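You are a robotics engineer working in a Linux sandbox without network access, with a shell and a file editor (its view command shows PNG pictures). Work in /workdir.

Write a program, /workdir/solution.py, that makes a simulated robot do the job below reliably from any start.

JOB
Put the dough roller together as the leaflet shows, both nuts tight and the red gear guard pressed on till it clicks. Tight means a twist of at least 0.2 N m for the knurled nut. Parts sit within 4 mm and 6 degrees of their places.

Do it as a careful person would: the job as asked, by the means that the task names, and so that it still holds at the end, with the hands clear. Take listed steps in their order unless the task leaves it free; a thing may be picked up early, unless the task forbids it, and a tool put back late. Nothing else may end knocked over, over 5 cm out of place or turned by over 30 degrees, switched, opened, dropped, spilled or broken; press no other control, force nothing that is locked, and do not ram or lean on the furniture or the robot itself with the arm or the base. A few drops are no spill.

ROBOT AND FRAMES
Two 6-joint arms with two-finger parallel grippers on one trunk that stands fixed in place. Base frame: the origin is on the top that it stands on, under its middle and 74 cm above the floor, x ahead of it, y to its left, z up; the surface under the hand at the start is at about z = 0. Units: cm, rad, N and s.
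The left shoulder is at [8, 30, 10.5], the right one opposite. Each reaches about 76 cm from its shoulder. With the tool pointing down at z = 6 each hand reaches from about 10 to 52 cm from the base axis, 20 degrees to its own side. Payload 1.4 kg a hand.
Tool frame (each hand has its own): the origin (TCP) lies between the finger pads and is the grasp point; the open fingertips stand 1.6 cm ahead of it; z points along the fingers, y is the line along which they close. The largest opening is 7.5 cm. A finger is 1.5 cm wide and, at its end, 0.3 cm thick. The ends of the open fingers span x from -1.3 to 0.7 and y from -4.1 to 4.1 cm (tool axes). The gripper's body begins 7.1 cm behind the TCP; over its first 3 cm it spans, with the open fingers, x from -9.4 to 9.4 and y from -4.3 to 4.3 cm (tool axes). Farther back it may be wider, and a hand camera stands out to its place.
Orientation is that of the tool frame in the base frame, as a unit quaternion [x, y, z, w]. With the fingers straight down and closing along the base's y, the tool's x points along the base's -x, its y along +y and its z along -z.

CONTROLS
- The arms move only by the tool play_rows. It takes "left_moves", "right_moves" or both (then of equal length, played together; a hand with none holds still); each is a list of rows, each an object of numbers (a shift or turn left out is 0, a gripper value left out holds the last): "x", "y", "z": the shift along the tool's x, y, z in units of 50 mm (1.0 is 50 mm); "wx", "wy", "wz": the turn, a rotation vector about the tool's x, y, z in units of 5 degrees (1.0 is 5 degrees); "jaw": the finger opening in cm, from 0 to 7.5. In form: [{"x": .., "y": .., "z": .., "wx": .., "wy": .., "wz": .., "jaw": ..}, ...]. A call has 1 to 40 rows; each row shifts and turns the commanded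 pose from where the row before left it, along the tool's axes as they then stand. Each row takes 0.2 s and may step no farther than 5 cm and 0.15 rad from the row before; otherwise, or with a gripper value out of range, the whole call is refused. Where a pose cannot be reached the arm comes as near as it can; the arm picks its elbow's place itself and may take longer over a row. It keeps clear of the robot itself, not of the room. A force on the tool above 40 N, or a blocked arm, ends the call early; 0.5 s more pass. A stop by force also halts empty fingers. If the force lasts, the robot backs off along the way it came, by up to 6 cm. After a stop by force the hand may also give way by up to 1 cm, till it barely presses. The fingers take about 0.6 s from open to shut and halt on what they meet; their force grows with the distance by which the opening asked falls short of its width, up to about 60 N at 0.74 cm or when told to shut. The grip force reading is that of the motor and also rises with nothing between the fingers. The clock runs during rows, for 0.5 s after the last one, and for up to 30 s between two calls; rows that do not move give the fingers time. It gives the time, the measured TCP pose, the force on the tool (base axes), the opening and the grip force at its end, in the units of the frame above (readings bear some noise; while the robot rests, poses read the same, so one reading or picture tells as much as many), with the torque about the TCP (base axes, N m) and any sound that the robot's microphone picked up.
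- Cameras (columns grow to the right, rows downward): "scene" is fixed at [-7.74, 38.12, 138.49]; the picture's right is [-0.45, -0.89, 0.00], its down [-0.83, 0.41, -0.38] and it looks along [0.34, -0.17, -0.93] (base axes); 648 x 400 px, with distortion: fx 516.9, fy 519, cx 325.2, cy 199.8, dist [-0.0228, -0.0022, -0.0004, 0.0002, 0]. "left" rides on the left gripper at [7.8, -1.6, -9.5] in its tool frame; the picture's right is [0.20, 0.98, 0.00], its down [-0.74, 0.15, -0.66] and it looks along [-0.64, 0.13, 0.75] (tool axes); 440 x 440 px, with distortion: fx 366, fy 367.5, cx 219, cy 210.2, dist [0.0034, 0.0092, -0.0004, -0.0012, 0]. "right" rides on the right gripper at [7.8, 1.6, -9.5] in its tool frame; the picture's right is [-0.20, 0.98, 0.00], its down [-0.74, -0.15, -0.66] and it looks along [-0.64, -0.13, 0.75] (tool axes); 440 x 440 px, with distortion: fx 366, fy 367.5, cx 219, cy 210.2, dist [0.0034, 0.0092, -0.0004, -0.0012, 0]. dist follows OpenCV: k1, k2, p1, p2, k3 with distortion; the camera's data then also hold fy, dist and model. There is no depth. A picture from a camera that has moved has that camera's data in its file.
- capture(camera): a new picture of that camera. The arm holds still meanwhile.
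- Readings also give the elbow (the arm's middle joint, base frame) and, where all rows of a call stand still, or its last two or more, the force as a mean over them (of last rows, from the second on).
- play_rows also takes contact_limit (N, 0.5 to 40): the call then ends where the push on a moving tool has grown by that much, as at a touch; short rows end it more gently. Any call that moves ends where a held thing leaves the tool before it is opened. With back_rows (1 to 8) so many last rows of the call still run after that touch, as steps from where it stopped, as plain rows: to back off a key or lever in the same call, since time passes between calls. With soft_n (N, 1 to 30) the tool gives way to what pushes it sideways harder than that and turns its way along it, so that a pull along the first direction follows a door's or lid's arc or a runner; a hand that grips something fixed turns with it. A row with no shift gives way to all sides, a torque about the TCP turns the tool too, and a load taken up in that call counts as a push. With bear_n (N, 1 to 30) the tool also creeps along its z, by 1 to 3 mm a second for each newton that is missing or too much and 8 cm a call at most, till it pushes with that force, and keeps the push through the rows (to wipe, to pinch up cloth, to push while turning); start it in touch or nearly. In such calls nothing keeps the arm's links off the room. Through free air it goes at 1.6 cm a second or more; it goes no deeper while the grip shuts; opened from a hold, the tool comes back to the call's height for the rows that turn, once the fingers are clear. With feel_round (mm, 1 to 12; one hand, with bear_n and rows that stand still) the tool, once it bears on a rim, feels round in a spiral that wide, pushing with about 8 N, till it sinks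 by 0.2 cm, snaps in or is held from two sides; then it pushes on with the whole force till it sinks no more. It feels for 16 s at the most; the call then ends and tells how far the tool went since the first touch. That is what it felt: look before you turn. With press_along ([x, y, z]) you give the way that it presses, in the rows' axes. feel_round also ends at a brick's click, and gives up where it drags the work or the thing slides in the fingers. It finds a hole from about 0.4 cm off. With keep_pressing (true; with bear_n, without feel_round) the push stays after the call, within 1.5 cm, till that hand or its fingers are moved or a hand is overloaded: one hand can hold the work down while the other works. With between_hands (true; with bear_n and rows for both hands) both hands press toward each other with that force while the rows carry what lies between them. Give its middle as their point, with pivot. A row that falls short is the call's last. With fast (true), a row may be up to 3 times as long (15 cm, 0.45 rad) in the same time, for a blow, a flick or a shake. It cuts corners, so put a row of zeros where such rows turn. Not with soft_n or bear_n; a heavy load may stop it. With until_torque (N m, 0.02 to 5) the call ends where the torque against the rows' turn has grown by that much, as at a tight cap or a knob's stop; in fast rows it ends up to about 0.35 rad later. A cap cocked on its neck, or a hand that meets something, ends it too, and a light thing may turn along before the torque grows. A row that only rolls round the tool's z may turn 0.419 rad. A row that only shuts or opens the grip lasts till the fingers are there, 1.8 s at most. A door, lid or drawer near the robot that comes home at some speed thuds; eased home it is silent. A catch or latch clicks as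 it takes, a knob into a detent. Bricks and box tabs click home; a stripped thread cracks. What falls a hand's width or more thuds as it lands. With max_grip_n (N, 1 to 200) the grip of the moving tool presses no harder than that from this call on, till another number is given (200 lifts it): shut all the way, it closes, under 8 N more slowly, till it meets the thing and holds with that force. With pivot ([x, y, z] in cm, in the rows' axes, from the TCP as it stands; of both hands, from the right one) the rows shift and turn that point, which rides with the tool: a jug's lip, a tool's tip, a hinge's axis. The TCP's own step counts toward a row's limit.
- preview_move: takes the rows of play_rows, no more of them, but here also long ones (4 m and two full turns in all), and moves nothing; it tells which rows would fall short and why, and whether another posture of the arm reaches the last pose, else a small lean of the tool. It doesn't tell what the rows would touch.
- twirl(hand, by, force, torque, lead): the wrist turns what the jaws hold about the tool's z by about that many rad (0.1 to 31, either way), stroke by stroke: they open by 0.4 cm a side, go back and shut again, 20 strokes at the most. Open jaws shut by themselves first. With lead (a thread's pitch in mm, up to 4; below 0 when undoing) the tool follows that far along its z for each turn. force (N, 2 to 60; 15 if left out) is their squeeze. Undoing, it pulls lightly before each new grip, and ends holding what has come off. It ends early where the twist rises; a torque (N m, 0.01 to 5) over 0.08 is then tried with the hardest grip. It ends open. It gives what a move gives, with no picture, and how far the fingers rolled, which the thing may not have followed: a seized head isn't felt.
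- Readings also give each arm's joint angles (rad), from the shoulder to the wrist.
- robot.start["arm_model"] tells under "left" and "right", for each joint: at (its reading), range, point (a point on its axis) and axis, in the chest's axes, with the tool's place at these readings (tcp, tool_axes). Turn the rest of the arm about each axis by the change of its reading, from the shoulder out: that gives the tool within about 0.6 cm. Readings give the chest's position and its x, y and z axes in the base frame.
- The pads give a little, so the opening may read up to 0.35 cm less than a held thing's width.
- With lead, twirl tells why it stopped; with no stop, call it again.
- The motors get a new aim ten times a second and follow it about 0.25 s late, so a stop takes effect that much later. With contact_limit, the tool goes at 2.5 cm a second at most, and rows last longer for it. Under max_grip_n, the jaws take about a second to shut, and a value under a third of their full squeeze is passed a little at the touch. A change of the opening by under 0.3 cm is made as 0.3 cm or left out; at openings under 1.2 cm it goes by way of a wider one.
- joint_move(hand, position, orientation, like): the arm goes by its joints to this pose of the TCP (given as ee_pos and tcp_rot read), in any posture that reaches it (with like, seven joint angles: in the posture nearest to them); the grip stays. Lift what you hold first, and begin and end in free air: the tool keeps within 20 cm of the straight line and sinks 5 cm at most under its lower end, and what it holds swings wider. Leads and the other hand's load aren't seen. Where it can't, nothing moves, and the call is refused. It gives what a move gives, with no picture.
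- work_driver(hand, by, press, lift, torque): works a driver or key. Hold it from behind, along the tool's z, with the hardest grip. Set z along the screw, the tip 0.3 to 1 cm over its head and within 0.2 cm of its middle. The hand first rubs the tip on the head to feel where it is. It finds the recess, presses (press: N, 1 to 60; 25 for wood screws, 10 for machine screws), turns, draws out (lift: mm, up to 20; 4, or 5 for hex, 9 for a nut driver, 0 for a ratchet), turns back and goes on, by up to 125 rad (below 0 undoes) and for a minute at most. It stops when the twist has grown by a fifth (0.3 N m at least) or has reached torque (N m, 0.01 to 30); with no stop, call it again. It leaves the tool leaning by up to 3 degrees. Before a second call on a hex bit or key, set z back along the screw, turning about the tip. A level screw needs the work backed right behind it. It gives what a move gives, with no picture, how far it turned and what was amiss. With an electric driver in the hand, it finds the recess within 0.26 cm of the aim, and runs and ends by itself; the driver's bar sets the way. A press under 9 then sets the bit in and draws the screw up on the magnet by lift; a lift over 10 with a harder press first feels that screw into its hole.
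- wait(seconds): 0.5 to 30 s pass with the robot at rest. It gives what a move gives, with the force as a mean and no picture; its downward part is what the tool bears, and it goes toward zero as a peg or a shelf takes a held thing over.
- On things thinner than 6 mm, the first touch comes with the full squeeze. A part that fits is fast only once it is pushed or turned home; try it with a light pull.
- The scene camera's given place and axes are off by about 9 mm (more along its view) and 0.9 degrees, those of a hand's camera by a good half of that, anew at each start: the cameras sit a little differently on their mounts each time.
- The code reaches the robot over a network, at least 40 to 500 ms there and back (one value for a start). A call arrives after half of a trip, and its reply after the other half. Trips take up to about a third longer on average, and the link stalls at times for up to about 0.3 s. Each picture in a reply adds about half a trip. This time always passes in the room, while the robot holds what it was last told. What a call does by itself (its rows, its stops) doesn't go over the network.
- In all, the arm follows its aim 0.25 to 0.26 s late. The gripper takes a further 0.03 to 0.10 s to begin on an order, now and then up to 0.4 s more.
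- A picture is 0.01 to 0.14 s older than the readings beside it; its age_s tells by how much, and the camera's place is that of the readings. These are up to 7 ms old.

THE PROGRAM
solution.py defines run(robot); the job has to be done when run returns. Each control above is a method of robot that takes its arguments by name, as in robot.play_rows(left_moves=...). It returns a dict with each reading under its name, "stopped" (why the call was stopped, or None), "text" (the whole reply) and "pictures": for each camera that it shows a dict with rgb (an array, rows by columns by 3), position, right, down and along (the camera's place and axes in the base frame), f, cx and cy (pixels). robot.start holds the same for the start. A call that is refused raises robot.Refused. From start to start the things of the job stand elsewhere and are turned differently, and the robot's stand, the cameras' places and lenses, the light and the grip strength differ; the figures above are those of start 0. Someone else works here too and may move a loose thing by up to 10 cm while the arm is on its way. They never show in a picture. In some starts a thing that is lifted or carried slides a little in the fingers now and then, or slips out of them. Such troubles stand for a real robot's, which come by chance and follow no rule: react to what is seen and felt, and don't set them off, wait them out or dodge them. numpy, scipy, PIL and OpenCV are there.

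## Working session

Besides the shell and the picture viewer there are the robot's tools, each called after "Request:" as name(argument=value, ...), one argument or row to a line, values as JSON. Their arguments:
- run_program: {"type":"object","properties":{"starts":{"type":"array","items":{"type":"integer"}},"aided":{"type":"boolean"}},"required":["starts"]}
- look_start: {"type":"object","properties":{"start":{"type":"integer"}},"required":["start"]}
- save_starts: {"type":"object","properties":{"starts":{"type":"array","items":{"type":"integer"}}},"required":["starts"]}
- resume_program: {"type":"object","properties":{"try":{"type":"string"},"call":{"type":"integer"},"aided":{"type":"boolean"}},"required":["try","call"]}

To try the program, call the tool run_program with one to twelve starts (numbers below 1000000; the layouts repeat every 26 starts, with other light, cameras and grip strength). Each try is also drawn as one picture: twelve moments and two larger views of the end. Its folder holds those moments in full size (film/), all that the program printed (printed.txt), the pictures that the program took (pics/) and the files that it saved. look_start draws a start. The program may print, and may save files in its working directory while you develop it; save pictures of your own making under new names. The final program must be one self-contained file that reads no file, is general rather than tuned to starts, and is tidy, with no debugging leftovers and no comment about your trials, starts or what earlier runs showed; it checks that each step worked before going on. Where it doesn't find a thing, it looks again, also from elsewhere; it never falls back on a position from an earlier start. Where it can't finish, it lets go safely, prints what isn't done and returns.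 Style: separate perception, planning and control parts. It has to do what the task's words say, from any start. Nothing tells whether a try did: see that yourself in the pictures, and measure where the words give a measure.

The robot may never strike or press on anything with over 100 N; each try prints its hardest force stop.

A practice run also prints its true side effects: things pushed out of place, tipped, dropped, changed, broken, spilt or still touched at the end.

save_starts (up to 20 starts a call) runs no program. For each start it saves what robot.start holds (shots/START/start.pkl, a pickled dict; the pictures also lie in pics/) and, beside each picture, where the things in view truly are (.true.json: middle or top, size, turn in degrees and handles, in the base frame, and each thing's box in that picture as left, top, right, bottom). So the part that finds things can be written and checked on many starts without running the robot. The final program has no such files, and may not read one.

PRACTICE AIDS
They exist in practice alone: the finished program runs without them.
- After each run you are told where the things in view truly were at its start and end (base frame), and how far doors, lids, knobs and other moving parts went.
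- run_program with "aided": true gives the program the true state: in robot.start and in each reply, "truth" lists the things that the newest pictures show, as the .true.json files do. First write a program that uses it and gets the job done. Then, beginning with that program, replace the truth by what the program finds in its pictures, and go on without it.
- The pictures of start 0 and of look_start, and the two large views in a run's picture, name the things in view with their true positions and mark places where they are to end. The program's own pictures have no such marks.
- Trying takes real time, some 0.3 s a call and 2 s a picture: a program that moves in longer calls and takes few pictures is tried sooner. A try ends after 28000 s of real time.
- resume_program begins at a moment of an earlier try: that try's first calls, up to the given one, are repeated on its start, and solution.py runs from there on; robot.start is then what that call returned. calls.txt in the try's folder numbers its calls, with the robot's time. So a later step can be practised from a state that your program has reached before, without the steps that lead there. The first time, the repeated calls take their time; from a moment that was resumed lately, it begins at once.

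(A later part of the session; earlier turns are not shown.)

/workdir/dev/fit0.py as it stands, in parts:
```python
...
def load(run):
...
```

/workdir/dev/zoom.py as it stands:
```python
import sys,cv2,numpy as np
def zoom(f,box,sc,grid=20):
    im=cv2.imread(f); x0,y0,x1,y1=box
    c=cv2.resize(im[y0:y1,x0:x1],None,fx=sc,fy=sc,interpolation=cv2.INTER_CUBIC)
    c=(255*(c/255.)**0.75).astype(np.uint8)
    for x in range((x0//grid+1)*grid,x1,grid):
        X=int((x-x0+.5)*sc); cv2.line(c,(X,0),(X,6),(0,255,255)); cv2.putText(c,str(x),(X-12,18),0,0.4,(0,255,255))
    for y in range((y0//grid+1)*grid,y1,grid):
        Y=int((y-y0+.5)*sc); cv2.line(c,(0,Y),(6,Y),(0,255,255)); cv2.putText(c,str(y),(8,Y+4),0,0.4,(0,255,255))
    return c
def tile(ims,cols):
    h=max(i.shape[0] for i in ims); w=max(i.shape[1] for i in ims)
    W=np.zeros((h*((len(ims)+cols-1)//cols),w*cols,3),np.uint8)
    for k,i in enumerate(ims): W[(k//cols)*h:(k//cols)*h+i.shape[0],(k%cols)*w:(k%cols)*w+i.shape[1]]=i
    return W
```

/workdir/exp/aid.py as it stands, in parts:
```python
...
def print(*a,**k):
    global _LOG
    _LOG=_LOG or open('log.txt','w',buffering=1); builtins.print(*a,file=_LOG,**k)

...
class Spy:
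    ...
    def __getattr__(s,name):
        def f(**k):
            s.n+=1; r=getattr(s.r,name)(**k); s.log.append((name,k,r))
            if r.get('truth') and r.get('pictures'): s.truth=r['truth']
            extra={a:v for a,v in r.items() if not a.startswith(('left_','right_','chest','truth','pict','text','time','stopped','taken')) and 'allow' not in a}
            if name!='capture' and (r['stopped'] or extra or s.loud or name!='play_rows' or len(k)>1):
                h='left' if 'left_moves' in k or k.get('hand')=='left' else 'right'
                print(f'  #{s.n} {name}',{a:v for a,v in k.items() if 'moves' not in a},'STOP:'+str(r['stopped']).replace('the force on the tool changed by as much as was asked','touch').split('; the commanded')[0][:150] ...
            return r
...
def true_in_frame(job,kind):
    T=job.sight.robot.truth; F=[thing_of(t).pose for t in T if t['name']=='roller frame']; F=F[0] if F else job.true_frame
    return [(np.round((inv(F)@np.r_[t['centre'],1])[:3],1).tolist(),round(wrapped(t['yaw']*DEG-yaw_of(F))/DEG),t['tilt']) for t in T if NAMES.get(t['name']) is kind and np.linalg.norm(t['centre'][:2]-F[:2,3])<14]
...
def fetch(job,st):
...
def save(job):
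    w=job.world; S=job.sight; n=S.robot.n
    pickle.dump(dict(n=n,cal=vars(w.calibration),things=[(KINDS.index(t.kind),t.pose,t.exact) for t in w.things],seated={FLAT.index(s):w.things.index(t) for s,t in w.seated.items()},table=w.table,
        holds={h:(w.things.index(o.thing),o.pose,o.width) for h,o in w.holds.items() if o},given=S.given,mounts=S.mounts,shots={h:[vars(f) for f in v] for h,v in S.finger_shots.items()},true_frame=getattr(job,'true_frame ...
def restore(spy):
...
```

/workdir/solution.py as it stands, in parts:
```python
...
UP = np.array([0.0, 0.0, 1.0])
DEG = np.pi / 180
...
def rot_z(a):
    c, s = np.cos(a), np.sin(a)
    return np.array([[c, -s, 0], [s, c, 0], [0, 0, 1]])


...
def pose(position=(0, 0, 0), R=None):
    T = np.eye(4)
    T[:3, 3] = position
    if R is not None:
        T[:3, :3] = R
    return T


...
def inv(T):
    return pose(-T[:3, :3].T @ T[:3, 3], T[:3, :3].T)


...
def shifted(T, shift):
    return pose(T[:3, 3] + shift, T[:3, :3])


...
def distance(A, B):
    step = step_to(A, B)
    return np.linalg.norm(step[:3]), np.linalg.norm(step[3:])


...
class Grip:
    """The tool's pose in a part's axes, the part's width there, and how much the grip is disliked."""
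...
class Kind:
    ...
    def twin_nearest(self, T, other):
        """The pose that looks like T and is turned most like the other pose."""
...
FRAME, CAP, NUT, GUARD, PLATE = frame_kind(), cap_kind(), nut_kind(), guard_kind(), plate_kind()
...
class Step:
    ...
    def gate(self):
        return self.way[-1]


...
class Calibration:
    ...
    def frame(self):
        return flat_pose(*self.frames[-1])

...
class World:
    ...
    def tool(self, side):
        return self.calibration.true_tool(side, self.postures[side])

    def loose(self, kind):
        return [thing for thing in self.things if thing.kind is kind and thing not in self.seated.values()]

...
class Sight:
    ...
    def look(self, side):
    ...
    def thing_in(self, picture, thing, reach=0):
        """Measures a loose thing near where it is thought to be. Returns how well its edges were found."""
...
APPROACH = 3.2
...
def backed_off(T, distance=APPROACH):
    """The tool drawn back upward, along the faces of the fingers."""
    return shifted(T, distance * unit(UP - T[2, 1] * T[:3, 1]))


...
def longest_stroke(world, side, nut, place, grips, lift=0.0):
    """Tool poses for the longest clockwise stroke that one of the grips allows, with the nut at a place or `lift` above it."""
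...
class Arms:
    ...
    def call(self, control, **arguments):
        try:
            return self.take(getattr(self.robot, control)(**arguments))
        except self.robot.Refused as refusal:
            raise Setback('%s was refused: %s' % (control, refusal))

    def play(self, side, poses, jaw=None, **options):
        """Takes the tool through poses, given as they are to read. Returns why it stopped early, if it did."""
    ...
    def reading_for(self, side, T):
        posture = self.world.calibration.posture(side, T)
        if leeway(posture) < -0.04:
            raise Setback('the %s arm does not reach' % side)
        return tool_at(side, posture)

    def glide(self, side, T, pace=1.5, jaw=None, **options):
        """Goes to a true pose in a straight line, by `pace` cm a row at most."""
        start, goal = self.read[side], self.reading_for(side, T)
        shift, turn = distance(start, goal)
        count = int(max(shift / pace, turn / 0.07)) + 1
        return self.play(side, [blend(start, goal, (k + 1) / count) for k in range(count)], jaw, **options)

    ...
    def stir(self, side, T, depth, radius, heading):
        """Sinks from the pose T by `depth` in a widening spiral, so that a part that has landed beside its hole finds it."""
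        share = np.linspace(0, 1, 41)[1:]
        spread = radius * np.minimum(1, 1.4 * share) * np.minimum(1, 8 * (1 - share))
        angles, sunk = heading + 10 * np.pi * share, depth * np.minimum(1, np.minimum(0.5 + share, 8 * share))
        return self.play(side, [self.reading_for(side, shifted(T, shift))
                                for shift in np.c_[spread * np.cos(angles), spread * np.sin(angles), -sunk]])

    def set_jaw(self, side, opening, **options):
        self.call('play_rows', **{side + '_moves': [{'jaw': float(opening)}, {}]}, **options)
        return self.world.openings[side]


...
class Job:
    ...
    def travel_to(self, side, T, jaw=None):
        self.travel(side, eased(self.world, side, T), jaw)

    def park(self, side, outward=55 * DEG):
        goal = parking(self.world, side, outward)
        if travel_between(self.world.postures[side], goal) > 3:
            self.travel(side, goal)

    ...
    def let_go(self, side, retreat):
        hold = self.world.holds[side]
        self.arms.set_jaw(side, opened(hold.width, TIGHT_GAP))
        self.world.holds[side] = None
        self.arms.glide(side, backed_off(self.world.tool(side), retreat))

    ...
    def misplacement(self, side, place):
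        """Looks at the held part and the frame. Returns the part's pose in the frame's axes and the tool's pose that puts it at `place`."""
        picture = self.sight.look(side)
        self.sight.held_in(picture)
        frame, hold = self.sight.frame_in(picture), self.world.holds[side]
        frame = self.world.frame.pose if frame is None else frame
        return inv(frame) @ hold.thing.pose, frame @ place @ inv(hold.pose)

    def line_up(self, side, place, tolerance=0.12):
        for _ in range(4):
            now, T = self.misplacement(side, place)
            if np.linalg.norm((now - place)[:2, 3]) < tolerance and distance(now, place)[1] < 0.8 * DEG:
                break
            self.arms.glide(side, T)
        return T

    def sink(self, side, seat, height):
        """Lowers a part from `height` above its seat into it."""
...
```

```bash
cd /workdir && cat dev/lib.py dev/reach.py dev/plan.py dev/mont.py; ls shots/0 shots/0/pics
```

```text
"""dev: loads the src modules as one namespace, plus log helpers"""
import glob,pickle,sys,json,time,os
os.environ.setdefault('OMP_NUM_THREADS','1'); os.environ.setdefault('OPENBLAS_NUM_THREADS','1')
import types,linecache
_src=''.join(open(f).read() for f in sorted(glob.glob('/workdir/src/*.py')))
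open('/tmp/_all.py','w').write(_src)
exec(compile(_src,'/tmp/_all.py','exec'),globals())
sys.path.insert(0,'/workdir/dev')
from zoom import tile
np.set_printoptions(precision=3,suppress=True,linewidth=200)
def meas(r,h): return pose(r[h+'_ee_pos'],Rotation.from_quat(r[h+'_tcp_rot']).as_matrix())
def qread(r,h): return np.array(r[h+'_joint angles'])[[0,1,3,4,5,6]]
def loadlog(d):
    L=pickle.load(open(glob.glob(f'/workdir/runs/{d}*/log.pkl')[0],'rb')); out=[]; last=L[0][2]; prev=last
    for k,(n,a,r) in enumerate(L):
        if 'left_ee_pos' in r: prev=last; last=r
        for h,s in (r.get('pictures') or {}).items():
            p=Picture(s); p.hand=h; p.read=last; p.prev=prev; p.truth=r.get('truth'); p.k=k; p.run=d; out.append(p)
    return out
def draw(pic,items,sc=2,boxx=None,every=1,base=None):
    im=cv2.resize((255*((pic.rgb if base is None else base)[...,::-1]/255.)**0.8).astype(np.uint8),None,fx=sc,fy=sc,interpolation=cv2.INTER_CUBIC)
    for it in items:
        sh,T=it[:2]; f=EdgeFitter(pic,sh,it[2] if len(it)>2 else ()); i=f.in_view(T)[::every]
        if not len(i): continue
        uv,n=f.layout(T,i); d,w=f.offsets(uv,n,1.0)
        for (u,v),ww in zip((uv+.5)*sc-.5,w): cv2.circle(im,(int(u*16),int(v*16)),12,(0,255,0) if ww>.4 else (0,0,255),-1,cv2.LINE_AA,4)
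    if boxx is not None: x0,y0,x1,y1=[int(max(0,b)*sc) for b in boxx]; im=im[y0:y1,x0:x1]
    return im
def closeup(p,sh,T,size=300,items=None,pad=8):
    uv=p.pixels(apply(T,sh.corners)); c=(uv.min(0)+uv.max(0))/2; r=min(p.size.min()/2,np.ptp(uv,axis=0).max()/2+pad); c=np.clip(c,r,p.size-r)
    return draw(p,items if items is not None else [(sh,T)],size/(2*r),(c[0]-r,c[1]-r,c[0]+r,c[1]+r))[:size,:size]
def bundle(make,par,free,views,blurs,psig=0.3):
    """views: [pic,T,T0,trust]"""
    p0=dict(par)
    for sig in blurs:
        sh=make(par); dP=np.stack([(make({**par,k:par[k]+1e-4},sh).points-sh.points)/1e-4 for k in free],-1)
        vis=[EdgeFitter(v[0],sh).in_view(v[1]) for v in views]
        for _ in range(2):
            m=len(free); A=np.eye(m)/psig**2; b=np.array([p0[k]-par[k] for k in free])/psig**2; back=[]
            for (p,T,T0,L),i in zip(views,vis):
                f=EdgeFitter(p,sh); uv,n=f.layout(T,i); d,w=f.offsets(uv,n,sig); J=f.jacobian(T,i,n); Jp=np.einsum('nk,nkm->nm',J[:,:3],dP[i]); W=w/sig**2/4
                H=J.T@(J*W[:,None])+L; C=J.T@(Jp*W[:,None]); g=J.T@(W*d)+L@step_to(T,T0); Hi=np.linalg.inv(H)
                A+=Jp.T@(Jp*W[:,None])-C.T@Hi@C; b+=Jp.T@(W*d)-C.T@Hi@g; back.append((Hi,C,g,w.mean()))
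            x=np.linalg.solve(A,b)
            for k,v in zip(free,x): par[k]+=v
            for v,(Hi,C,g,_) in zip(views,back): v[1]=nudged(v[1],Hi@(g-C@x))
            sh=make(par,sh)
    sd=np.sqrt(np.diag(np.linalg.inv(A)))
    print(' '.join(f'{k}={par[k]:.3f}({s:.3f})' for k,s in zip(free,sd))); print('support',np.percentile([b[3] for b in back],[0,25,50,100]).round(2),len(back))
    return par
from lib import *
NAMES={'short bearing':SHORT_BEARING,'tall bearing':TALL_BEARING,'bearing cap':CAP,'plain roll':PLAIN_ROLL,'handwheel roll':WHEEL_ROLL,'feed plate':PLATE,'knurled nut':NUT,'gear guard':GUARD,'roller frame':FRAME,'roll rest':ROLL_REST,'plate rest':PLATE_REST,'rolling pin':ROLLING_PIN}
def thing_of(t):
    k=NAMES[t['name']]; T=flat_pose(*t['centre'][:2],t['yaw']*DEG,t['centre'][2])
    off={FRAME:(-1.25,0,-6.9),PLAIN_ROLL:(-.85,0,0),WHEEL_ROLL:(1.4,0,0)}.get(k,(0,0,-t['size'][2]/2))
    return Thing(k,T@pose(off))
def layout(s):
    out=[]
    for u in (s,s+26):
        for f in glob.glob(f'/workdir/shots/{u}/pics/*.true.json'):
            for t in json.load(open(f))['things']:
                if t['name'] in NAMES and not any(o['name']==t['name'] and o['centre']==t['centre'] for o in out): out.append(t)
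    return [thing_of(t) for t in out]
if __name__=='__main__':
  # seat feasibility in the frame's own axes (collision only)
  done=[Thing(FRAME,np.eye(4))]; OK={}
  for group in leaflet_steps():
    for st in group:
        sp=Space([[s.moved(t.pose) for s in t.kind.shape.solids] for t in done]+[[s.moved(o.seat) for s in o.kind.shape.solids] for o in group if o is not st])
        G=[(g,tw) for g in st.kind.grips for tw in st.kind.twins]; T=np.array([st.seat@tw@g.pose for g,tw in G])
        gap=np.array([sp.gaps(placed(hand_skin('left',round(g.width+.8,1),.3),t)) for (g,_),t in zip(G,T)])
        OK[st]=(G,T,gap); print(st.kind.name,len(G),(gap>.1).sum(),min(g.cost for (g,_),x in zip(G,gap) if x>.1))
    done+=[Thing(s.kind,s.seat) for s in group]
  for s in range(26):
    th=layout(s); F=[t for t in th if t.kind is FRAME][0].pose; line=f'{s:2d} ({F[0,3]:3.0f},{F[1,3]:3.0f},{yaw_of(F)/DEG:4.0f}) '
    for st,(G,T,gap) in OK.items():
        cost=np.array([g.cost for g,_ in G]); best={}; direct=99
        for h in SIDES:
            W=F@T; ok=gap>.1
            for w in st.way+[0*UP]: W2=W.copy(); W2[:,:3,3]+=F[:3,:3]@w; ok&=leeway(posture_for(h,W2))>.04
            best[h]=cost[ok].min() if ok.any() else 99
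            for t in th:
                if t.kind is st.kind and ok.any():
                    P=np.array([t.pose@tw@g.pose for g,tw in G]); P2=P.copy(); P2[:,2,3]+=2; ok2=(leeway(posture_for(h,P))>.04)&(leeway(posture_for(h,P2))>.04)
                    n=len(st.kind.twins); both=ok.reshape(-1,n).any(1)&ok2.reshape(-1,n).any(1)
                    if both.any(): direct=min(direct,cost[::n][both].min())
        h=min(best,key=best.get); line+=f'{h[0].upper()}{best[h]:.1f}/{direct:.1f} '.replace('99.0','--').rjust(10)
    print(line)
from reach import *
def park(side,a=55): 
    a=a*DEG*SIDES[side]; return posture_for(side,pose(shoulder(side)*[1,1,0]+[22*np.cos(a),22*np.sin(a),24],pointing(a,25*DEG)))
def world_of(s):
    w=World(); w.things=layout(s); w.frame=w.loose(FRAME)[0]; w.postures={h:park(h) for h in SIDES}; w.openings={h:7.5 for h in SIDES}
    w.table=np.array([(x,y) for x in range(14,56,2) for y in range(-56,57,2)],float); return w
if __name__=='__main__':
  for s in map(int,sys.argv[1:]):
    w=world_of(s); t0=time.time(); line=f'{s:2d} '; tp=0
    for group in leaflet_steps():
        for st in group:
            th=w.loose(st.kind)
            if not th: line+=' none'; continue
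            th=th[0]; line+=' |'
            for n in range(4):
                c,hop=GripPlanner(w,th,st).plan()
                if hop is None: line+=' FAIL '+st.kind.name; break
                line+=f' {hop.side[0].upper()}{c:.1f}'; h=hop.side; t1=time.time()
                try:
                    for o in SIDES:
                        if o!=h: w.postures[o]=park(o)
                    q=w.calibration.posture(h,backed_off(hop.start@hop.grip.pose)); p=find_path(w,h,q,opened(hop.grip.width,.8)); w.postures[h]=q; w.holds[h]=Hold(th,inv(hop.grip.pose),hop.grip.width)
                    T=shifted(hop.goal@hop.grip.pose,w.frame.pose[:3,:3]@st.way[0] if hop.final else UP*APPROACH)
                    q=w.calibration.posture(h,T); p2=find_path(w,h,q,hop.grip.width); w.postures[h]=q; line+=f'({len(p)},{len(p2)})'
                except Setback: line+=' NOPATH'+('2' if w.holds[h] else '1'); w.postures[h]=park(h)
                tp+=time.time()-t1; w.holds[h]=None; th.pose=hop.goal
                if hop.final: break
            w.seated[st]=th; w.refresh()
    print(line,f' {time.time()-t0:.0f}s paths {tp:.0f}s',flush=True)
import sys,glob
from PIL import Image
# mont.py out cols scale files...
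out,cols,sc=sys.argv[1],int(sys.argv[2]),float(sys.argv[3]); fs=sys.argv[4:]
ims=[Image.open(f).convert('RGB') for f in fs]
ims=[(i.rotate(180) if i.size==(440,440) else i) for i in ims]
ims=[i.resize((int(i.width*sc),int(i.height*sc)),Image.LANCZOS) for i in ims]
w=max(i.width for i in ims);h=max(i.height for i in ims)
W=Image.new('RGB',(w*cols,h*((len(ims)+cols-1)//cols)))
for k,i in enumerate(ims): W.paste(i,((k%cols)*w,(k//cols)*h))
W.save(out)
shots/0:
pics
start.pkl

shots/0/pics:
000_left.json
000_left.png
000_left.true.json
000_right.json
000_right.png
000_right.true.json
000_scene.json
000_scene.png
000_scene.true.json
```

View /workdir/start0/pics/000_scene.png

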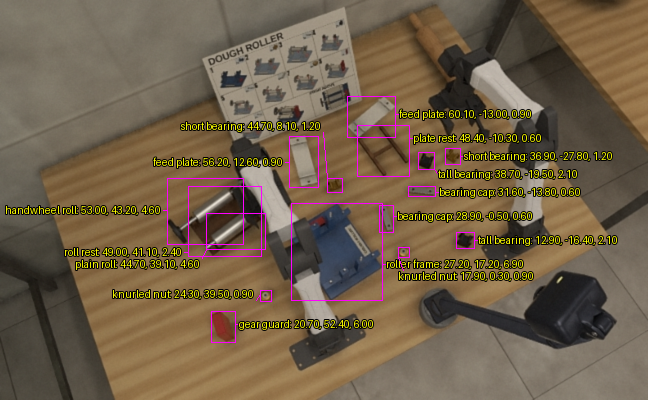

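```bash
cd /workdir && python -c "
import json
d=json.load(open('shots/0/pics/000_scene.true.json'))
for t in d['things']: print(t)
print([k for k in d])
"; ls runs/011_start28 runs/011_start28/pics | head -70; cat exp/e7.py
```

```text
{'name': 'roller frame', 'centre': [27.2, 17.2, 6.9], 'size': [22.5, 17.6, 13.8], 'yaw': 6.0, 'tilt': 0, 'foot_top_z': [0.0, 13.8], 'box': [291, 203, 382, 300]}
{'name': 'short bearing', 'centre': [44.7, 8.1, 1.2], 'size': [2.4, 3.6, 2.4], 'yaw': 172.0, 'tilt': 0, 'foot_top_z': [0.0, 2.4], 'box': [327, 178, 342, 192]}
{'name': 'tall bearing', 'centre': [12.9, -16.4, 2.1], 'size': [2.4, 3.6, 4.2], 'yaw': 131.0, 'tilt': 0, 'foot_top_z': [0.0, 4.2], 'box': [456, 232, 474, 248]}
{'name': 'bearing cap', 'centre': [31.6, -13.8, 0.6], 'size': [1.8, 7.6, 1.2], 'yaw': 146.0, 'tilt': 0, 'foot_top_z': [0.0, 1.2], 'box': [408, 186, 435, 196]}
{'name': 'short bearing', 'centre': [36.9, -27.8, 1.2], 'size': [2.4, 3.6, 2.4], 'yaw': 112.0, 'tilt': 0, 'foot_top_z': [0.0, 2.4], 'box': [445, 148, 460, 164]}
{'name': 'tall bearing', 'centre': [38.7, -19.5, 2.1], 'size': [2.4, 3.6, 4.2], 'yaw': 130.0, 'tilt': 0, 'foot_top_z': [0.0, 4.2], 'box': [418, 152, 434, 169]}
{'name': 'bearing cap', 'centre': [28.9, -0.5, 0.6], 'size': [1.8, 7.6, 1.2], 'yaw': 78.0, 'tilt': 0, 'foot_top_z': [0.0, 1.2], 'box': [379, 205, 393, 232]}
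{'name': 'plain roll', 'centre': [44.7, 39.1, 4.6], 'size': [19.1, 4.1, 4.1], 'yaw': -78.0, 'tilt': 11, 'foot_top_z': [2.2, 7.0], 'box': [206, 213, 265, 249]}
{'name': 'handwheel roll', 'centre': [53.0, 43.2, 4.6], 'size': [23.6, 8.0, 8.0], 'yaw': -78.0, 'tilt': 11, 'foot_top_z': [-0.1, 9.3], 'box': [167, 178, 243, 244]}
{'name': 'feed plate', 'centre': [60.1, -13.0, 0.9], 'size': [16.0, 5.0, 1.8], 'yaw': -74.0, 'tilt': 0, 'foot_top_z': [0.0, 1.8], 'box': [347, 96, 395, 137]}
{'name': 'feed plate', 'centre': [56.2, 12.6, 0.9], 'size': [16.0, 5.0, 1.8], 'yaw': 168.0, 'tilt': 0, 'foot_top_z': [0.0, 1.8], 'box': [289, 136, 318, 187]}
{'name': 'knurled nut', 'centre': [17.9, 0.3, 0.9], 'size': [2.7, 2.7, 1.7], 'yaw': -168.0, 'tilt': 0, 'foot_top_z': [0.0, 1.7], 'box': [398, 247, 409, 257]}
{'name': 'knurled nut', 'centre': [24.3, 39.5, 0.9], 'size': [2.7, 2.7, 1.7], 'yaw': -46.0, 'tilt': 0, 'foot_top_z': [0.0, 1.7], 'box': [260, 290, 271, 301]}
{'name': 'gear guard', 'centre': [20.7, 52.4, 6.0], 'size': [2.5, 5.6, 11.9], 'yaw': -96.0, 'tilt': 0, 'foot_top_z': [0.0, 11.9], 'box': [211, 311, 235, 342]}
{'name': 'roll rest', 'centre': [49.0, 41.1, 2.4], 'size': [17.0, 12.0, 4.8], 'yaw': -78.0, 'tilt': 0, 'foot_top_z': [0.0, 4.8], 'box': [188, 186, 261, 256]}
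{'name': 'plate rest', 'centre': [48.4, -10.3, 0.6], 'size': [9.0, 14.4, 1.2], 'yaw': -85.0, 'tilt': 0, 'foot_top_z': [0.0, 1.2], 'box': [357, 125, 409, 176]}
['time_s', 'things']
runs/011_start28:
calls.txt
film
film.png
log.pkl
pics
printed.txt
solution.py

runs/011_start28/pics:
000_left.json
000_left.png
000_right.json
000_right.png
000_scene.json
000_scene.png
006_scene.json
006_scene.png
010_scene.json
010_scene.png
014_scene.json
014_scene.png
016_left.json
016_left.png
019_left.json
019_left.png
021_left.json
021_left.png
024_left.json
024_left.png
026_left.json
026_left.png
028_left.json
028_left.png
031_left.json
031_left.png
033_left.json
033_left.png
035_left.json
035_left.png
038_left.json
038_left.png
040_left.json
040_left.png
044_left.json
044_left.png
047_left.json
047_left.png
052_right.json
052_right.png
055_right.json
055_right.png
058_right.json
058_right.png
061_right.json
061_right.png
065_right.json
065_right.png
067_right.json
067_right.png
070_right.json
070_right.png
072_right.json
072_right.png
074_right.json
074_right.png
077_right.json
077_right.png
079_right.json
079_right.png
def run(robot):
    b=B(robot); th=robot.start['truth']; rng=np.random.default_rng(1)
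    def polar(h,a,r,z,p): return T_of([6+r*np.cos(np.radians(a)),-30*SG[h]+r*np.sin(np.radians(a)),z],down(a,p))
    def ok(r): 
        if r is not None and any('reach' in k or 'short' in k for k in r): raise StopIteration
    try:
        for h in ('left','right'):
            T=b.cmd[h]; a=np.degrees(np.arctan2(T[1,3]+30*SG[h],T[0,3]-6)); b.goj(h,polar(h,a,32,24,28),quiet=True)
        for a in (35,-25,70):
            for h in ('left','right'): b.goj(h,polar(h,-a*SG[h],22,24,25),quiet=True)
            seen=b.cap('scene')['truth']
            for t in seen:
                if not any(u['name']==t['name'] and u['centre']==t['centre'] for u in th): th=th+[t]
        F=[t for t in th if t['name']=='roller frame'][0]
        for h in ('left','right'):
          try:
            Ts=[]
            def sees(T,c,rows,dmax):
                P=np.linalg.inv(T@b.mount[h])@np.r_[c,1]; u,v=P[:2]/P[2]*366+[219,210]
                return 8<P[2]<dmax and 150<u<290 and rows[0]<v<rows[1]
            for i in range(60000):
                a=rng.uniform(-110,110); T=polar(h,a,rng.uniform(14,50),rng.uniform(9,30),0); T[:3,:3]=down(a+rng.uniform(-30,30),rng.uniform(-5,40))@Rz(rng.uniform(-1.9,1.9))
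                if sees(T,F['centre'],(60,200),30 if i<30000 else 50) and T[0,3]>14 and margin(ik(h,T))>0.08 and clear(T,th) and abs(T[1,3]-30*SG[h])>22 and np.hypot(*fk(h,ik(h,T),True)[1][3][:2])>22: Ts.append(T)
                if len(Ts)==9: break
            for t in th:
                if t['name'] in('roller frame','rolling pin','leaflet','roll rest','plate rest','handwheel roll') or t['centre'][1]*SG[h]>0: continue
                for i in range(300):
                    a=np.degrees(np.arctan2(t['centre'][1]+30*SG[h],t['centre'][0]-6)); R=down(a,rng.uniform(0,10+i/8))@Rz(rng.uniform(-1.5,1.5))
                    T=T_of(np.r_[t['centre'][:2],t['foot_top_z'][1]]-R@[-2,0,rng.uniform(5,8)],R)
                    if margin(ik(h,T))>0.08 and clear(T,th,1.5) and np.hypot(*fk(h,ik(h,T),True)[1][3][:2])>22 and np.hypot(T[0,3]-6,T[1,3]+30*SG[h])>20: Ts.append(T); break
            while Ts:
                q=ik(h,b.cmd[h]); T=Ts.pop(int(np.argmin([np.abs(ik(h,T)-q).max() for T in Ts])))
                r=safe_go(b,h,T,th)
                if r is None: continue
                if r['stopped'] or gap(meas(r,h),T)[0]>1.5: print('lost',r['stopped'],r['text'][-200:]); b.cmd[h]=meas(r,h); continue
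                b.cap(h)
            safe_go(b,h,polar(h,-70*SG[h],22,24,25),th)
          except StopIteration: pass
    finally: dump()
```

```bash
cd /workdir && grep -n -B4 -A2 "left the tool" runs/01[2-7]*/log.txt runs/01[2-4]*/printed.txt 2>/dev/null | cut -c1-230 | head -50; echo; sed -n 1,45p runs/017_start15/log.txt | cut -c1-200; tail -14 runs/017_start15/log.txt | cut -c1-200
```

```text
runs/015_start15/log.txt-3-  #14 thing short bearing 0.65 [ 26.32   9.19  -0.08   0.32  -0.65 -81.85]
runs/015_start15/log.txt-4-  #16 thing short bearing 0.63 [ 26.35   9.23  -0.02  -0.14  -1.28 -82.  ]
runs/015_start15/log.txt-5-  #18 play_rows {'contact_limit': 12}  [27.22, 7.76, 2.29] F [0.2, -0.5, 0.8] M [0.02, 0.02, 0.0] o 4.2 
runs/015_start15/log.txt-6-  #21 held 0.68 [   0.08    0.02    2.03  126.72 -127.15   -0.41]
runs/015_start15/log.txt:7:  #22 play_rows {} STOP:stopped in row 7 (left hand): the held thing left the tool [33.78, 13.66, 15.07] F [-0.9, -0.5, -1.6] M [-0.07, -0.02, -0.02] o 0.0 
runs/015_start15/log.txt:8:setback the left arm was stopped: stopped in row 7 (left hand): the held thing left the tool; the commanded pose is now the measured one
runs/015_start15/log.txt-9-== short bearing left 0.2 True [   0.     -0.16    1.94 -122.05  122.05   10.68] # 25
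runs/015_start15/log.txt-10-  #27 thing short bearing 0.61 [ 34.06  14.21  -0.14   0.39  -0.47 -66.1 ]
--
runs/015_start15/log.txt-121-  #195 thing cap 0.85 [18.21 15.32 -0.22 -0.23 -1.2   4.12]
runs/015_start15/log.txt-122-  #197 thing cap 0.79 [18.25 15.33 -0.23 -0.97 -2.98  4.12]
runs/015_start15/log.txt-123-  #199 play_rows {'contact_limit': 12}  [18.46, 11.13, 2.3] F [0.5, -0.1, 6.1] M [0.07, 0.16, -0.02] o 3.64 
runs/015_start15/log.txt-124-  #202 held 0.37 [  2.24  -0.07   3.26 125.67 125.91   4.62]
runs/015_start15/log.txt:125:  #203 play_rows {} STOP:stopped in row 1 (left hand): the held thing left the tool [18.56, 11.19, 4.93] F [-1.5, -0.2, -1.8] M [-0.01, 0.05, -0.08] o 0.0 
runs/015_start15/log.txt:126:setback the left arm was stopped: stopped in row 1 (left hand): the held thing left the tool; the commanded pose is now the measured one
runs/015_start15/log.txt-127-== cap left 0.2 True [  0.    -2.34   1.92 122.05 122.05 -10.68] # 206
runs/015_start15/log.txt-128-  #208 thing cap 0.85 [18.07 15.34 -0.18 -0.31 -0.74  4.28]
--
runs/012_start1/printed.txt-169-  #251 thing cap 0.75 [  22.41  -14.36    0.76    1.9    -0.22 -111.71]
runs/012_start1/printed.txt-170-  #253 thing cap 0.65 [  22.28  -14.35    0.91   -0.51   -1.21 -111.87]
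runs/012_start1/printed.txt-171-  #255 play_rows {'contact_limit': 8}  [18.55, -14.04, 2.91] F [-0.7, -2.0, 1.1] M [0.09, 0.01, 0.04] o 3.65 
runs/012_start1/printed.txt-172-  #258 held 0.67 [  -2.31    0.05    2.67  121.44 -121.96  -10.73]
runs/012_start1/printed.txt:173:  #259 play_rows {} STOP:stopped in row 7 (left hand): the held thing left the tool; the commanded pose is now the measured one [30.67, -4.13, 9.63] F [-0.6, -0.5, 0.1] M [-0.02, 0.0, 0.03] o 0.0 
runs/012_start1/printed.txt:174:setback the left arm was stopped: stopped in row 7 (left hand): the held thing left the tool; the commanded pose is now the measured one
runs/012_start1/printed.txt-175-Traceback (most recent call last):
runs/012_start1/printed.txt-176-  File "<frozen runpy>", line 203, in _run_module_as_main
--
runs/012_start1/printed.txt-184-    self.travel(side, eased(self.world, side, T), jaw)
runs/012_start1/printed.txt-185-    ~~~~~~~~~~~^^^^^^^^^^^^^^^^^^^^^^^^^^^^^^^^^^^^^^^
runs/012_start1/printed.txt-186-  File "solution.py", line 1382, in travel
runs/012_start1/printed.txt-187-    raise Setback('the %s arm was stopped: %s' % (side, stopped))
runs/012_start1/printed.txt:188:<run_path>.Setback: the left arm was stopped: stopped in row 7 (left hand): the held thing left the tool; the commanded pose is now the measured one

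span 204
  #276 held 0.64 [   0.49   -0.02    2.06 -178.61   -0.04   19.7 ]
  #276 off [ 0.2   0.07  0.58  0.38 -0.07 -0.19] frame [ 34.42  29.98 -90.15]
  #278 held 0.64 [   0.45   -0.02    2.09 -178.74   -0.04   18.88]
  #278 off [ 0.12 -0.01 -0.08 -0.4   0.35 -0.28] frame [ 34.41  29.97 -90.14]
  #280 held 0.65 [   0.44   -0.02    2.1  -178.79   -0.05   18.79]
  #280 off [-0.11 -0.06 -0.18 -0.44  0.25  0.16] frame [ 34.41  29.97 -90.13]
  #282 held 0.65 [   0.44   -0.01    2.11 -178.8    -0.05   18.87]
  #282 off [-0.11 -0.03 -0.05 -0.06  0.14  0.2 ] frame [ 34.42  29.97 -90.11]
  #284 held 0.65 [   0.43   -0.01    2.11 -178.84   -0.05   18.68]
  #284 off [-0.14  0.02  0.83  2.    0.01  0.4 ] frame [ 34.42  29.97 -90.1 ]
  #287 held 0.65 [   0.44   -0.02    2.09 -178.82   -0.05   18.66]
  #287 off [-0.07  0.07  0.83  0.52  1.85 -0.35] frame [ 34.43  29.97 -90.08]
  #290 held 0.65 [   0.43   -0.02    2.1  -178.82   -0.05   18.74]
  #290 off [-0.04  0.1   0.82  1.4   0.32 -0.08] frame [ 34.45  29.97 -90.06]
  #292 play_rows {} STOP:stopped in row 16 (left hand): the force on the tool passed its limit at 40 N (the readings are from after the stop) [33.65, 36.56, 15.44] F [-0.4, -0.5, -1.9] M [0.06, -0.3, 
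  #293 play_rows {'contact_limit': 8} STOP:stopped in row 2 (left hand): touch [33.64, 36.54, 15.43] F [-2.2, -0.4, -0.4] M [0.16, -0.43, 0.03] o 2.59 {'stops so far': '1, the hardest at 40 N'}
  #294 play_rows {'contact_limit': 8}  [33.67, 36.52, 15.42] F [1.8, 1.0, 3.9] M [0.0, 0.06, 0.04] o 2.59 {'stops so far': '1, the hardest at 40 N'}
  #295 held 0.61 [   0.58   -0.03    1.93 -178.03   -0.06   25.12]
  #295 off [ 0.26  0.1   0.08  1.19 -3.95 -0.07] frame [ 34.46  29.96 -90.05]
  #296 play_rows {}  [33.75, 36.87, 15.25] F [2.7, 2.0, 8.6] M [-0.03, 0.59, 0.09] o 2.59 {'stops so far': '1, the hardest at 40 N'}
  #297 play_rows {}  [33.51, 36.85, 14.93] F [-1.9, -0.1, 0.3] M [-0.04, 0.08, 0.01] o 3.5 {'stops so far': '1, the hardest at 40 N'}
span 246 [ 31.87  37.15  14.98 168.04 -64.51   0.  ]
  #298 play_rows {}  [33.99, 36.47, 14.6] F [3.0, 1.4, 2.6] M [-0.07, 0.06, -0.06] o 3.5 {'stops so far': '1, the hardest at 40 N'}
  #299 play_rows {}  [33.59, 37.03, 15.57] F [1.7, 1.8, 0.7] M [-0.04, -0.07, -0.07] o 3.5 {'stops so far': '1, the hardest at 40 N'}
  #300 thing nut 0.70 [32.17 36.78 13.15 -1.42 -1.7  -0.  ]
h 0.76 TRUE [([-7.0, -2.5, 13.8], 54, 0)]
  #301 play_rows {'max_grip_n': 25}  [33.53, 36.99, 15.51] F [0.4, -0.7, 0.4] M [-0.02, -0.01, -0.03] o 2.62 {'stops so far': '1, the hardest at 40 N'}
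grip 21.4
  #302 play_rows {'until_torque': 0.3}  [33.54, 36.42, 14.93] F [-4.1, 0.8, 0.2] M [-0.06, -0.12, 0.08] o 2.55 {'stops so far': '1, the hardest at 40 N'}
  #303 play_rows {}  [33.59, 36.42, 14.96] F [0.5, 0.0, 0.7] M [-0.02, 0.03, 0.07] o 3.57 {'stops so far': '1, the hardest at 40 N'}
  #304 play_rows {}  [33.61, 36.46, 15.03] F [-1.6, -1.8, -2.1] M [0.01, -0.03, 0.04] o 3.57 {'stops so far': '1, the hardest at 40 N'}
  #305 play_rows {}  [33.69, 36.96, 15.77] F [-1.2, -0.7, -2.1] M [0.07, -0.08, -0.04] o 3.57 {'stops so far': '1, the hardest at 40 N'}
  #306 thing nut 0.66 [32.2  36.75 13.08 -1.18 -1.86 -0.  ]
h 0.69 TRUE [([-7.0, -2.5, 13.7], -179, 0)]
  #307 play_rows {'max_grip_n': 25}  [33.66, 36.87, 15.76] F [0.2, 0.8, 0.1] M [-0.03, -0.02, -0.01] o 2.59 {'stops so far': '1, the hardest at 40 N'}
grip 21.5
  #308 play_rows {'until_torque': 0.3}  [33.59, 36.59, 15.24] F [1.1, 0.1, 0.1] M [-0.04, 0.08, 0.1] o 2.59 {'stops so far': '1, the hardest at 40 N'}
  #309 play_rows {}  [33.6, 36.51, 15.25] F [-0.4, 0.4, -0.5] M [0.0, -0.01, 0.05] o 3.46 {'stops so far': '1, the hardest at 40 N'}
  #310 play_rows {}  [33.58, 36.5, 15.45] F [0.6, 0.1, 0.1] M [-0.02, 0.04, -0.03] o 3.46 {'stops so far': '1, the hardest at 40 N'}
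  #311 play_rows {}  [33.66, 37.0, 15.31] F [1.1, 1.5, 0.0] M [0.02, 0.01, -0.01] o 3.46 {'stops so far': '1, the hardest at 40 N'}
  #312 thing nut 0.68 [32.2  36.78 13.02 -1.41 -1.98 -0.  ]
h 0.63 TRUE [([-7.0, -2.5, 13.7], -57, 0)]
  #313 play_rows {'max_grip_n': 25}  [33.66, 36.91, 15.31] F [0.0, 0.3, 0.8] M [0.0, 0.02, 0.01] o 2.59 {'stops so far': '1, the hardest at 40 N'}
grip 22.3
grip 21.5
  #350 play_rows {'until_torque': 0.3} STOP:stopped in row 13 (left hand): the torque grew by the amount asked [33.64, 36.97, 14.8] F [1.5, 0.8, 1.2] M [0.01, 0.06, 0.03] o 2.55 {'stops so far': '1, t
rolled 68.1166036629084
  #351 wait {'seconds': 0.5}  [18.6, -47.92, 24.04] F [0.4, -0.9, 0.1] M [-0.01, 0.0, 0.0] o 7.49 {'stops so far': '1, the hardest at 40 N'}
SAVED 351
  #352 play_rows {}  [33.65, 36.94, 14.78] F [-0.6, -0.4, -0.5] M [0.12, 0.14, 0.17] o 2.55 {'stops so far': '1, the hardest at 40 N'}
  #353 play_rows {}  [33.59, 36.89, 14.77] F [-4.2, -1.1, 0.2] M [0.04, 0.02, 0.33] o 2.59 {'stops so far': '1, the hardest at 40 N'}
  #354 play_rows {}  [33.61, 36.94, 14.76] F [-0.6, -0.7, -0.3] M [0.05, 0.21, 0.15] o 2.59 {'stops so far': '1, the hardest at 40 N'}
  #355 play_rows {}  [33.57, 36.9, 14.77] F [-1.0, -2.0, 0.2] M [0.08, 0.01, 0.28] o 2.62 {'stops so far': '1, the hardest at 40 N'}
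  #356 play_rows {}  [33.6, 36.9, 14.72] F [-1.2, -0.8, 0.6] M [0.03, 0.13, 0.14] o 2.62 {'stops so far': '1, the hardest at 40 N'}
  #357 play_rows {}  [33.55, 36.82, 14.68] F [-4.6, -1.0, 0.7] M [-0.03, -0.09, 0.18] o 2.62 {'stops so far': '1, the hardest at 40 N'}
  #358 play_rows {}  [33.58, 36.82, 14.68] F [-0.3, 0.4, 0.5] M [-0.02, 0.03, 0.01] o 3.53 {'stops so far': '1, the hardest at 40 N'}
TRUE [([-7.0, -2.5, 13.2], -123, 0)]
SAVED 359
```

```bash
cd /workdir
cat > exp/e14.py <<'EOF'
def tighten(job,side,st,nut,grip=30,torque=.3):
    w=job.world; A=job.arms; place=lambda h: (w.frame.pose@st.seat)[:3,3]+UP*h; h=.6
    for k in range(18):
        S=longest_stroke(w,side,nut,place(h),NUT.grips)
        A.glide(side,S[-1]); A.play(side,[A.reading_for(side,T) for T in S[-2::-1]])
        nut.pose=pose(place(h)); job.sight.thing_in(job.sight.look(side),nut); h=max(0,nut.pose[2,3]-place(0.2)[2]); print('h',round(h,2),len(S)*6,'TRUE',true_in_frame(job,NUT))
        A.set_jaw(side,0,max_grip_n=grip)
        stop=A.play(side,[A.reading_for(side,T) for T in S[1:]],until_torque=torque)
        if stop: print('rolled',distance(S[0],w.tool(side))[1]/DEG); return
        A.set_jaw(side,3.5)
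def twist(job,side,st,torque,n=12):
    w=job.world; A=job.arms; T=w.tool(side); c=(w.frame.pose@st.seat)[:3,3]
    A.play(side,[A.reading_for(side,pose(c,rot_z(-2*DEG*k))@shifted(T,-c)) for k in range(1,n+1)],until_torque=torque); print('twisted',distance(T,w.tool(side))[1]/DEG, A.reply['left_grasp_force'])
def run(robot):
    spy=Spy(robot); job=restore(spy); w=job.world; A=job.arms
    try:
        side='left'; st=FLAT[8]; nut=min(w.loose(NUT),key=lambda t:distance(t.pose,w.frame.pose@st.seat)[0]); w.seated[st]=nut
        A.set_jaw(side,3.5,max_grip_n=200); A.glide(side,backed_off(w.tool(side)))
        st=FLAT[9]; side,nut,seat=fetch(job,st); hold=w.holds[side]
        place=lambda h: (w.frame.pose@st.seat)[:3,3]+UP*h
        held=lambda: [Grip(inv(hold.pose),2.7,0)]
        S=longest_stroke(w,side,nut,place(.6),held(),1.3); print('span',len(S)*6)
        job.travel_to(side,shifted(S[1],UP*1.5)); seat=NUT.twin_nearest(st.seat,inv(w.frame.pose)@nut.pose); save(job)
        job.sink(side,shifted(seat,UP*.9),1.0)
        S=longest_stroke(w,side,nut,place(.35),held()); A.play(side,[A.reading_for(side,T) for T in S[1:]])
        A.set_jaw(side,3.5); w.holds[side]=None
        tighten(job,side,st,nut,35); save(job)
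        for tq in (.3,.3,.4): twist(job,side,st,tq)
        A.set_jaw(side,3.5,max_grip_n=200); job.sight.look(side); print('TRUE',true_in_frame(job,NUT)); w.seated[st]=nut; A.glide(side,backed_off(w.tool(side))); save(job)
        st=FLAT[10]; side,th,seat=fetch(job,st); save(job); spy.loud=True
        job.line_up(side,shifted(seat,st.way[0]),.2); T=job.line_up(side,shifted(seat,st.gate)); save(job)
        A.stir(side,T,1.2,.35,0); now,T=job.misplacement(side,seat); print('  TRUE',true_in_frame(job,GUARD))
        for f in (10,18,26):
            r=A.call('play_rows',**{side+'_moves':[{}]*10},bear_n=f,press_along=list(-w.tool(side)[2,:3])); job.misplacement(side,seat); print('  TRUE',true_in_frame(job,GUARD))
            if r.get('heard'): break
        w.seated[st]=th; job.let_go(side,APPROACH); job.sight.look(side); print('  TRUE',true_in_frame(job,GUARD)); spy.loud=False; save(job)
        for st in FLAT[11:]:
            side,th,seat=fetch(job,st); save(job); job.sink(side,seat,st.gate[2])
            w.seated[st]=th; job.let_go(side,APPROACH); job.sight.look(side); print('  TRUE',true_in_frame(job,st.kind))
        job.park('left'); job.park('right'); save(job)
    except Exception: print(traceback.format_exc())
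EOF
sed -i "s/if not a.startswith(('left_','right_','chest','truth','pict','text','time','stopped','taken'))/if not a.startswith(('left_','right_','chest','truth','pict','text','time','stopped','taken','stops'))/" exp/aid.py
cat src/*.py exp/aid.py exp/e14.py > solution.py; echo 017_start15 > resume.txt; tail -3 runs/017_start15/calls.txt
```

```text
357 770.0 s play_rows
358 771.3 s play_rows
359 771.4 s capture
```

Request:
resume_program(
  try="017_start15",
  call=359,
  aided=true,
)

```text
start 15: the program ran to its end; ended at 916 s after 53 calls; force stops 3, the hardest at 40 N; side effects: roller cap1 is still touched; picture: runs/018_start15/film.png
truly, at the start (base frame, cm): roller frame middle [35.8, 28.1, 6.9], turned -91.0 degrees; short bearing middle [49.6, 18.3, 1.2], turned 85.0 degrees; tall bearing middle [16.2, -3.6, 2.1], turned 177.0 degrees; bearing cap middle [19.5, 15.3, 0.6], turned 4.0 degrees; short bearing middle [27.7, 8.9, 1.2], turned -82.0 degrees; tall bearing middle [22.7, 5.1, 2.1], turned 13.0 degrees; bearing cap middle [23.7, -14.9, 0.6], turned 136.0 degrees; plain roll middle [43.5, 54.8, 4.6], turned -107.0 degrees; handwheel roll middle [52.8, 54.3, 4.6], turned -107.0 degrees; feed plate middle [37.5, -16.9, 0.9], turned 157.0 degrees; feed plate middle [54.1, -6.1, 2.1], turned -76.0 degrees; knurled nut middle [34.4, 53.4, 0.9], turned -3.0 degrees; knurled nut middle [32.7, 48.5, 0.9], turned -89.0 degrees; gear guard middle [19.3, 53.8, 6.0], turned -160.0 degrees; rolling pin middle [66.6, -33.0, 2.8], turned 0.0 degrees; roll rest middle [48.2, 54.4, 2.4], turned -107.0 degrees
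truly, at the end (base frame, cm): roller frame middle [35.8, 28.1, 6.9], turned -91.0 degrees; short bearing middle [35.8, 22.1, 5.7], turned 89.0 degrees; tall bearing middle [35.8, 36.5, 9.0], turned -91.0 degrees; bearing cap middle [35.8, 36.4, 11.8], turned 90.0 degrees; tall bearing middle [35.7, 22.1, 9.0], turned 89.0 degrees; bearing cap middle [35.7, 22.2, 11.8], turned -90.0 degrees; plain roll middle [35.9, 28.1, 6.1], turned -91.0 degrees; handwheel roll middle [35.9, 30.5, 10.3], turned -90.0 degrees; feed plate middle [37.5, -16.9, 0.9], turned 157.0 degrees; feed plate middle [54.1, -6.1, 2.1], turned -76.0 degrees; knurled nut middle [33.4, 36.4, 13.2], turned 146.0 degrees; knurled nut middle [33.2, 22.2, 13.8], turned 162.0 degrees; gear guard middle [19.3, 53.8, 6.0], turned -160.0 degrees; plate rest middle [47.2, -2.9, 0.6], turned -113.0 degrees; roll rest middle [47.9, 54.1, 2.4], turned -106.0 degrees; leaflet middle [71.3, 15.7, 13.3], turned -86.0 degrees
```

```bash
cd /workdir; cut -c1-260 runs/018_start15/log.txt
```

```text
  #360 play_rows {'max_grip_n': 200}  [33.6, 36.83, 14.69] F [0.1, 0.8, 0.1] M [-0.02, 0.01, 0.07] o 3.53 
== nut left 0.2 True [  0.16   0.     2.07 179.32   0.   -15.69] # 363
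  #365 thing nut 0.73 [ 31.17  49.35   0.32  -0.51  -0.65 171.94]
  #367 thing nut 0.71 [ 31.17  49.37   0.26  -0.84  -0.96 171.94]
  #369 play_rows {'contact_limit': 12}  [32.72, 49.84, 2.45] F [1.0, -1.5, 0.5] M [0.01, 0.06, 0.01] o 4.51 
  #372 held 0.74 [   0.47   -0.01    1.99 -178.73    0.1    20.42]
span 204
SAVED 374
  #375 held 0.65 [   0.45   -0.01    2.   -179.      0.09   18.31]
  #375 off [ 0.   -0.36  0.39  0.86  1.62 -0.29] frame [ 34.44  29.97 -90.01]
  #377 held 0.60 [   0.46   -0.01    2.   -178.83    0.1    19.31]
  #377 off [ 0.02 -0.1  -0.04 -0.2  -0.39 -0.19] frame [ 34.44  29.97 -89.98]
  #379 held 0.62 [   0.43   -0.01    2.03 -178.94    0.1    18.51]
  #379 off [ 0.04  0.11  0.63  1.73 -0.48  0.3 ] frame [ 34.43  29.98 -89.95]
  #382 held 0.61 [   0.43   -0.01    2.02 -179.      0.09   18.31]
  #382 off [ 0.1   0.14  0.63  1.37  0.3  -0.56] frame [ 34.42  29.98 -89.92]
  #385 held 0.60 [   0.44   -0.01    2.03 -178.95    0.09   18.91]
  #385 off [ 0.14  0.15  0.62  1.64 -0.75  0.32] frame [ 34.42  29.98 -89.9 ]
  #388 held 0.60 [   0.44   -0.01    2.   -179.04    0.09   18.34]
  #388 off [ 0.19  0.17  0.65  1.71  0.24 -0.05] frame [ 34.42  29.98 -89.87]
  #391 held 0.60 [   0.52   -0.02    1.94 -178.66    0.09   21.49]
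  #391 off [ 0.31  0.15  0.67  1.07 -2.65 -0.37] frame [ 34.4   29.98 -89.86]
  #394 play_rows {'contact_limit': 8}  [33.15, 21.49, 15.32] F [-2.2, -0.8, 27.3] M [0.25, 0.2, 0.03] o 2.55 
  #395 held 0.61 [  0.62  -0.03   1.83 178.47  -0.08 -23.18]
  #395 off [ 0.5   0.13  0.74  1.61 -1.42 -0.21] frame [ 34.41  29.97 -89.84]
  #398 held 0.61 [  0.67  -0.04   1.76 178.22  -0.05 -24.13]
  #398 off [ 0.56  0.12  0.78  1.13 -2.14 -0.08] frame [ 34.41  29.97 -89.82]
  #401 held 0.58 [  0.67  -0.04   1.75 178.08  -0.01 -23.78]
  #401 off [ 0.55  0.11  0.78  1.48 -1.45 -0.42] frame [ 34.42  29.99 -89.77]
  #403 play_rows {} STOP:stopped in row 7 (left hand): the force on the tool passed its limit at 40 N (the readings are from after the stop) [33.2, 21.09, 16.09] F [0.5, -0.2, 1.0] M [-0.07, 0.0, 0.01] o 2.55 
  #404 held 0.59 [  0.67  -0.03   1.74 177.87   0.03 -23.88]
  #404 off [ 0.86 -0.01  0.76  0.1  -1.53 -0.06] frame [ 34.42  29.99 -89.74]
  #407 play_rows {'contact_limit': 8}  [33.13, 21.72, 15.15] F [2.0, -2.3, 8.6] M [0.01, 0.61, -0.07] o 2.55 
  #408 held 0.60 [  0.69  -0.02   1.72 177.07   0.04 -28.29]
  #408 off [ 0.34 -0.04 -0.07 -0.67 -3.54 -0.3 ] frame [ 34.43  30.   -89.73]
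  #410 play_rows {}  [33.29, 21.85, 15.11] F [-0.3, 0.3, 0.8] M [-0.02, 0.01, 0.01] o 3.53 {'left hand out of reach, approached as far as the arm can': "row 1 (row 1: the arm can't take that pose from this posture; short by 0.0 cm and 0.07 rad)"}
  #411 play_rows {} STOP:stopped in row 2 (left hand): the force on the tool passed its limit at 40 N (the readings are from after the stop) [33.39, 22.2, 14.43] F [-0.9, 0.3, 0.9] M [-0.05, -0.08, -0.05] o 3.53 
Traceback (most recent call last):
  File "solution.py", line 1340, in call
    return self.take(getattr(self.robot, control)(**arguments))
                     ~~~~~~~~~~~~~~~~~~~~~~~~~~~~^^^^^^^^^^^^^
  File "solution.py", line 1532, in f
    s.n+=1; r=getattr(s.r,name)(**k); s.log.append((name,k,r))
              ~~~~~~~~~~~~~~~~~^^^^^
Refused: row 1 steps farther than a row can; nothing moved

During handling of the above exception, another exception occurred:

Traceback (most recent call last):
  File "solution.py", line 1634, in run
    tighten(job,side,st,nut,35); save(job)
    ~~~~~~~^^^^^^^^^^^^^^^^^^^^
  File "solution.py", line 1612, in tighten
    A.glide(side,S[-1]); A.play(side,[A.reading_for(side,T) for T in S[-2::-1]])
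                         ~~~~~~^^^^^^^^^^^^^^^^^^^^^^^^^^^^^^^^^^^^^^^^^^^^^^^^^
  File "solution.py", line 1350, in play
    stopped = self.call('play_rows', **{side + '_moves': rows[k:k + 40]}, **options)['stopped']
              ~~~~~~~~~^^^^^^^^^^^^^^^^^^^^^^^^^^^^^^^^^^^^^^^^^^^^^^^^^^^^^^^^^^^^^
  File "solution.py", line 1342, in call
    raise Setback('%s was refused: %s' % (control, refusal))
<run_path>.Setback: play_rows was refused: row 1 steps farther than a row can; nothing moved
```

```bash
cd /workdir && ls runs/018_start15/pics | grep png | tr '\n' ' '; python dev/mont.py /tmp/m.png 4 0.9 $(ls runs/018_start15/pics/*left.png | tail -13 | sed -n '1p;2p;3p;5p;7p;9p;12p;13p')
```

```text
407_left.png 411_scene.png 413_left.png 415_left.png 420_left.png 423_left.png 425_left.png 427_left.png 431_left.png 434_left.png 437_left.png 440_left.png 445_left.png 448_left.png 451_left.png 454_left.png 458_left.png 
```

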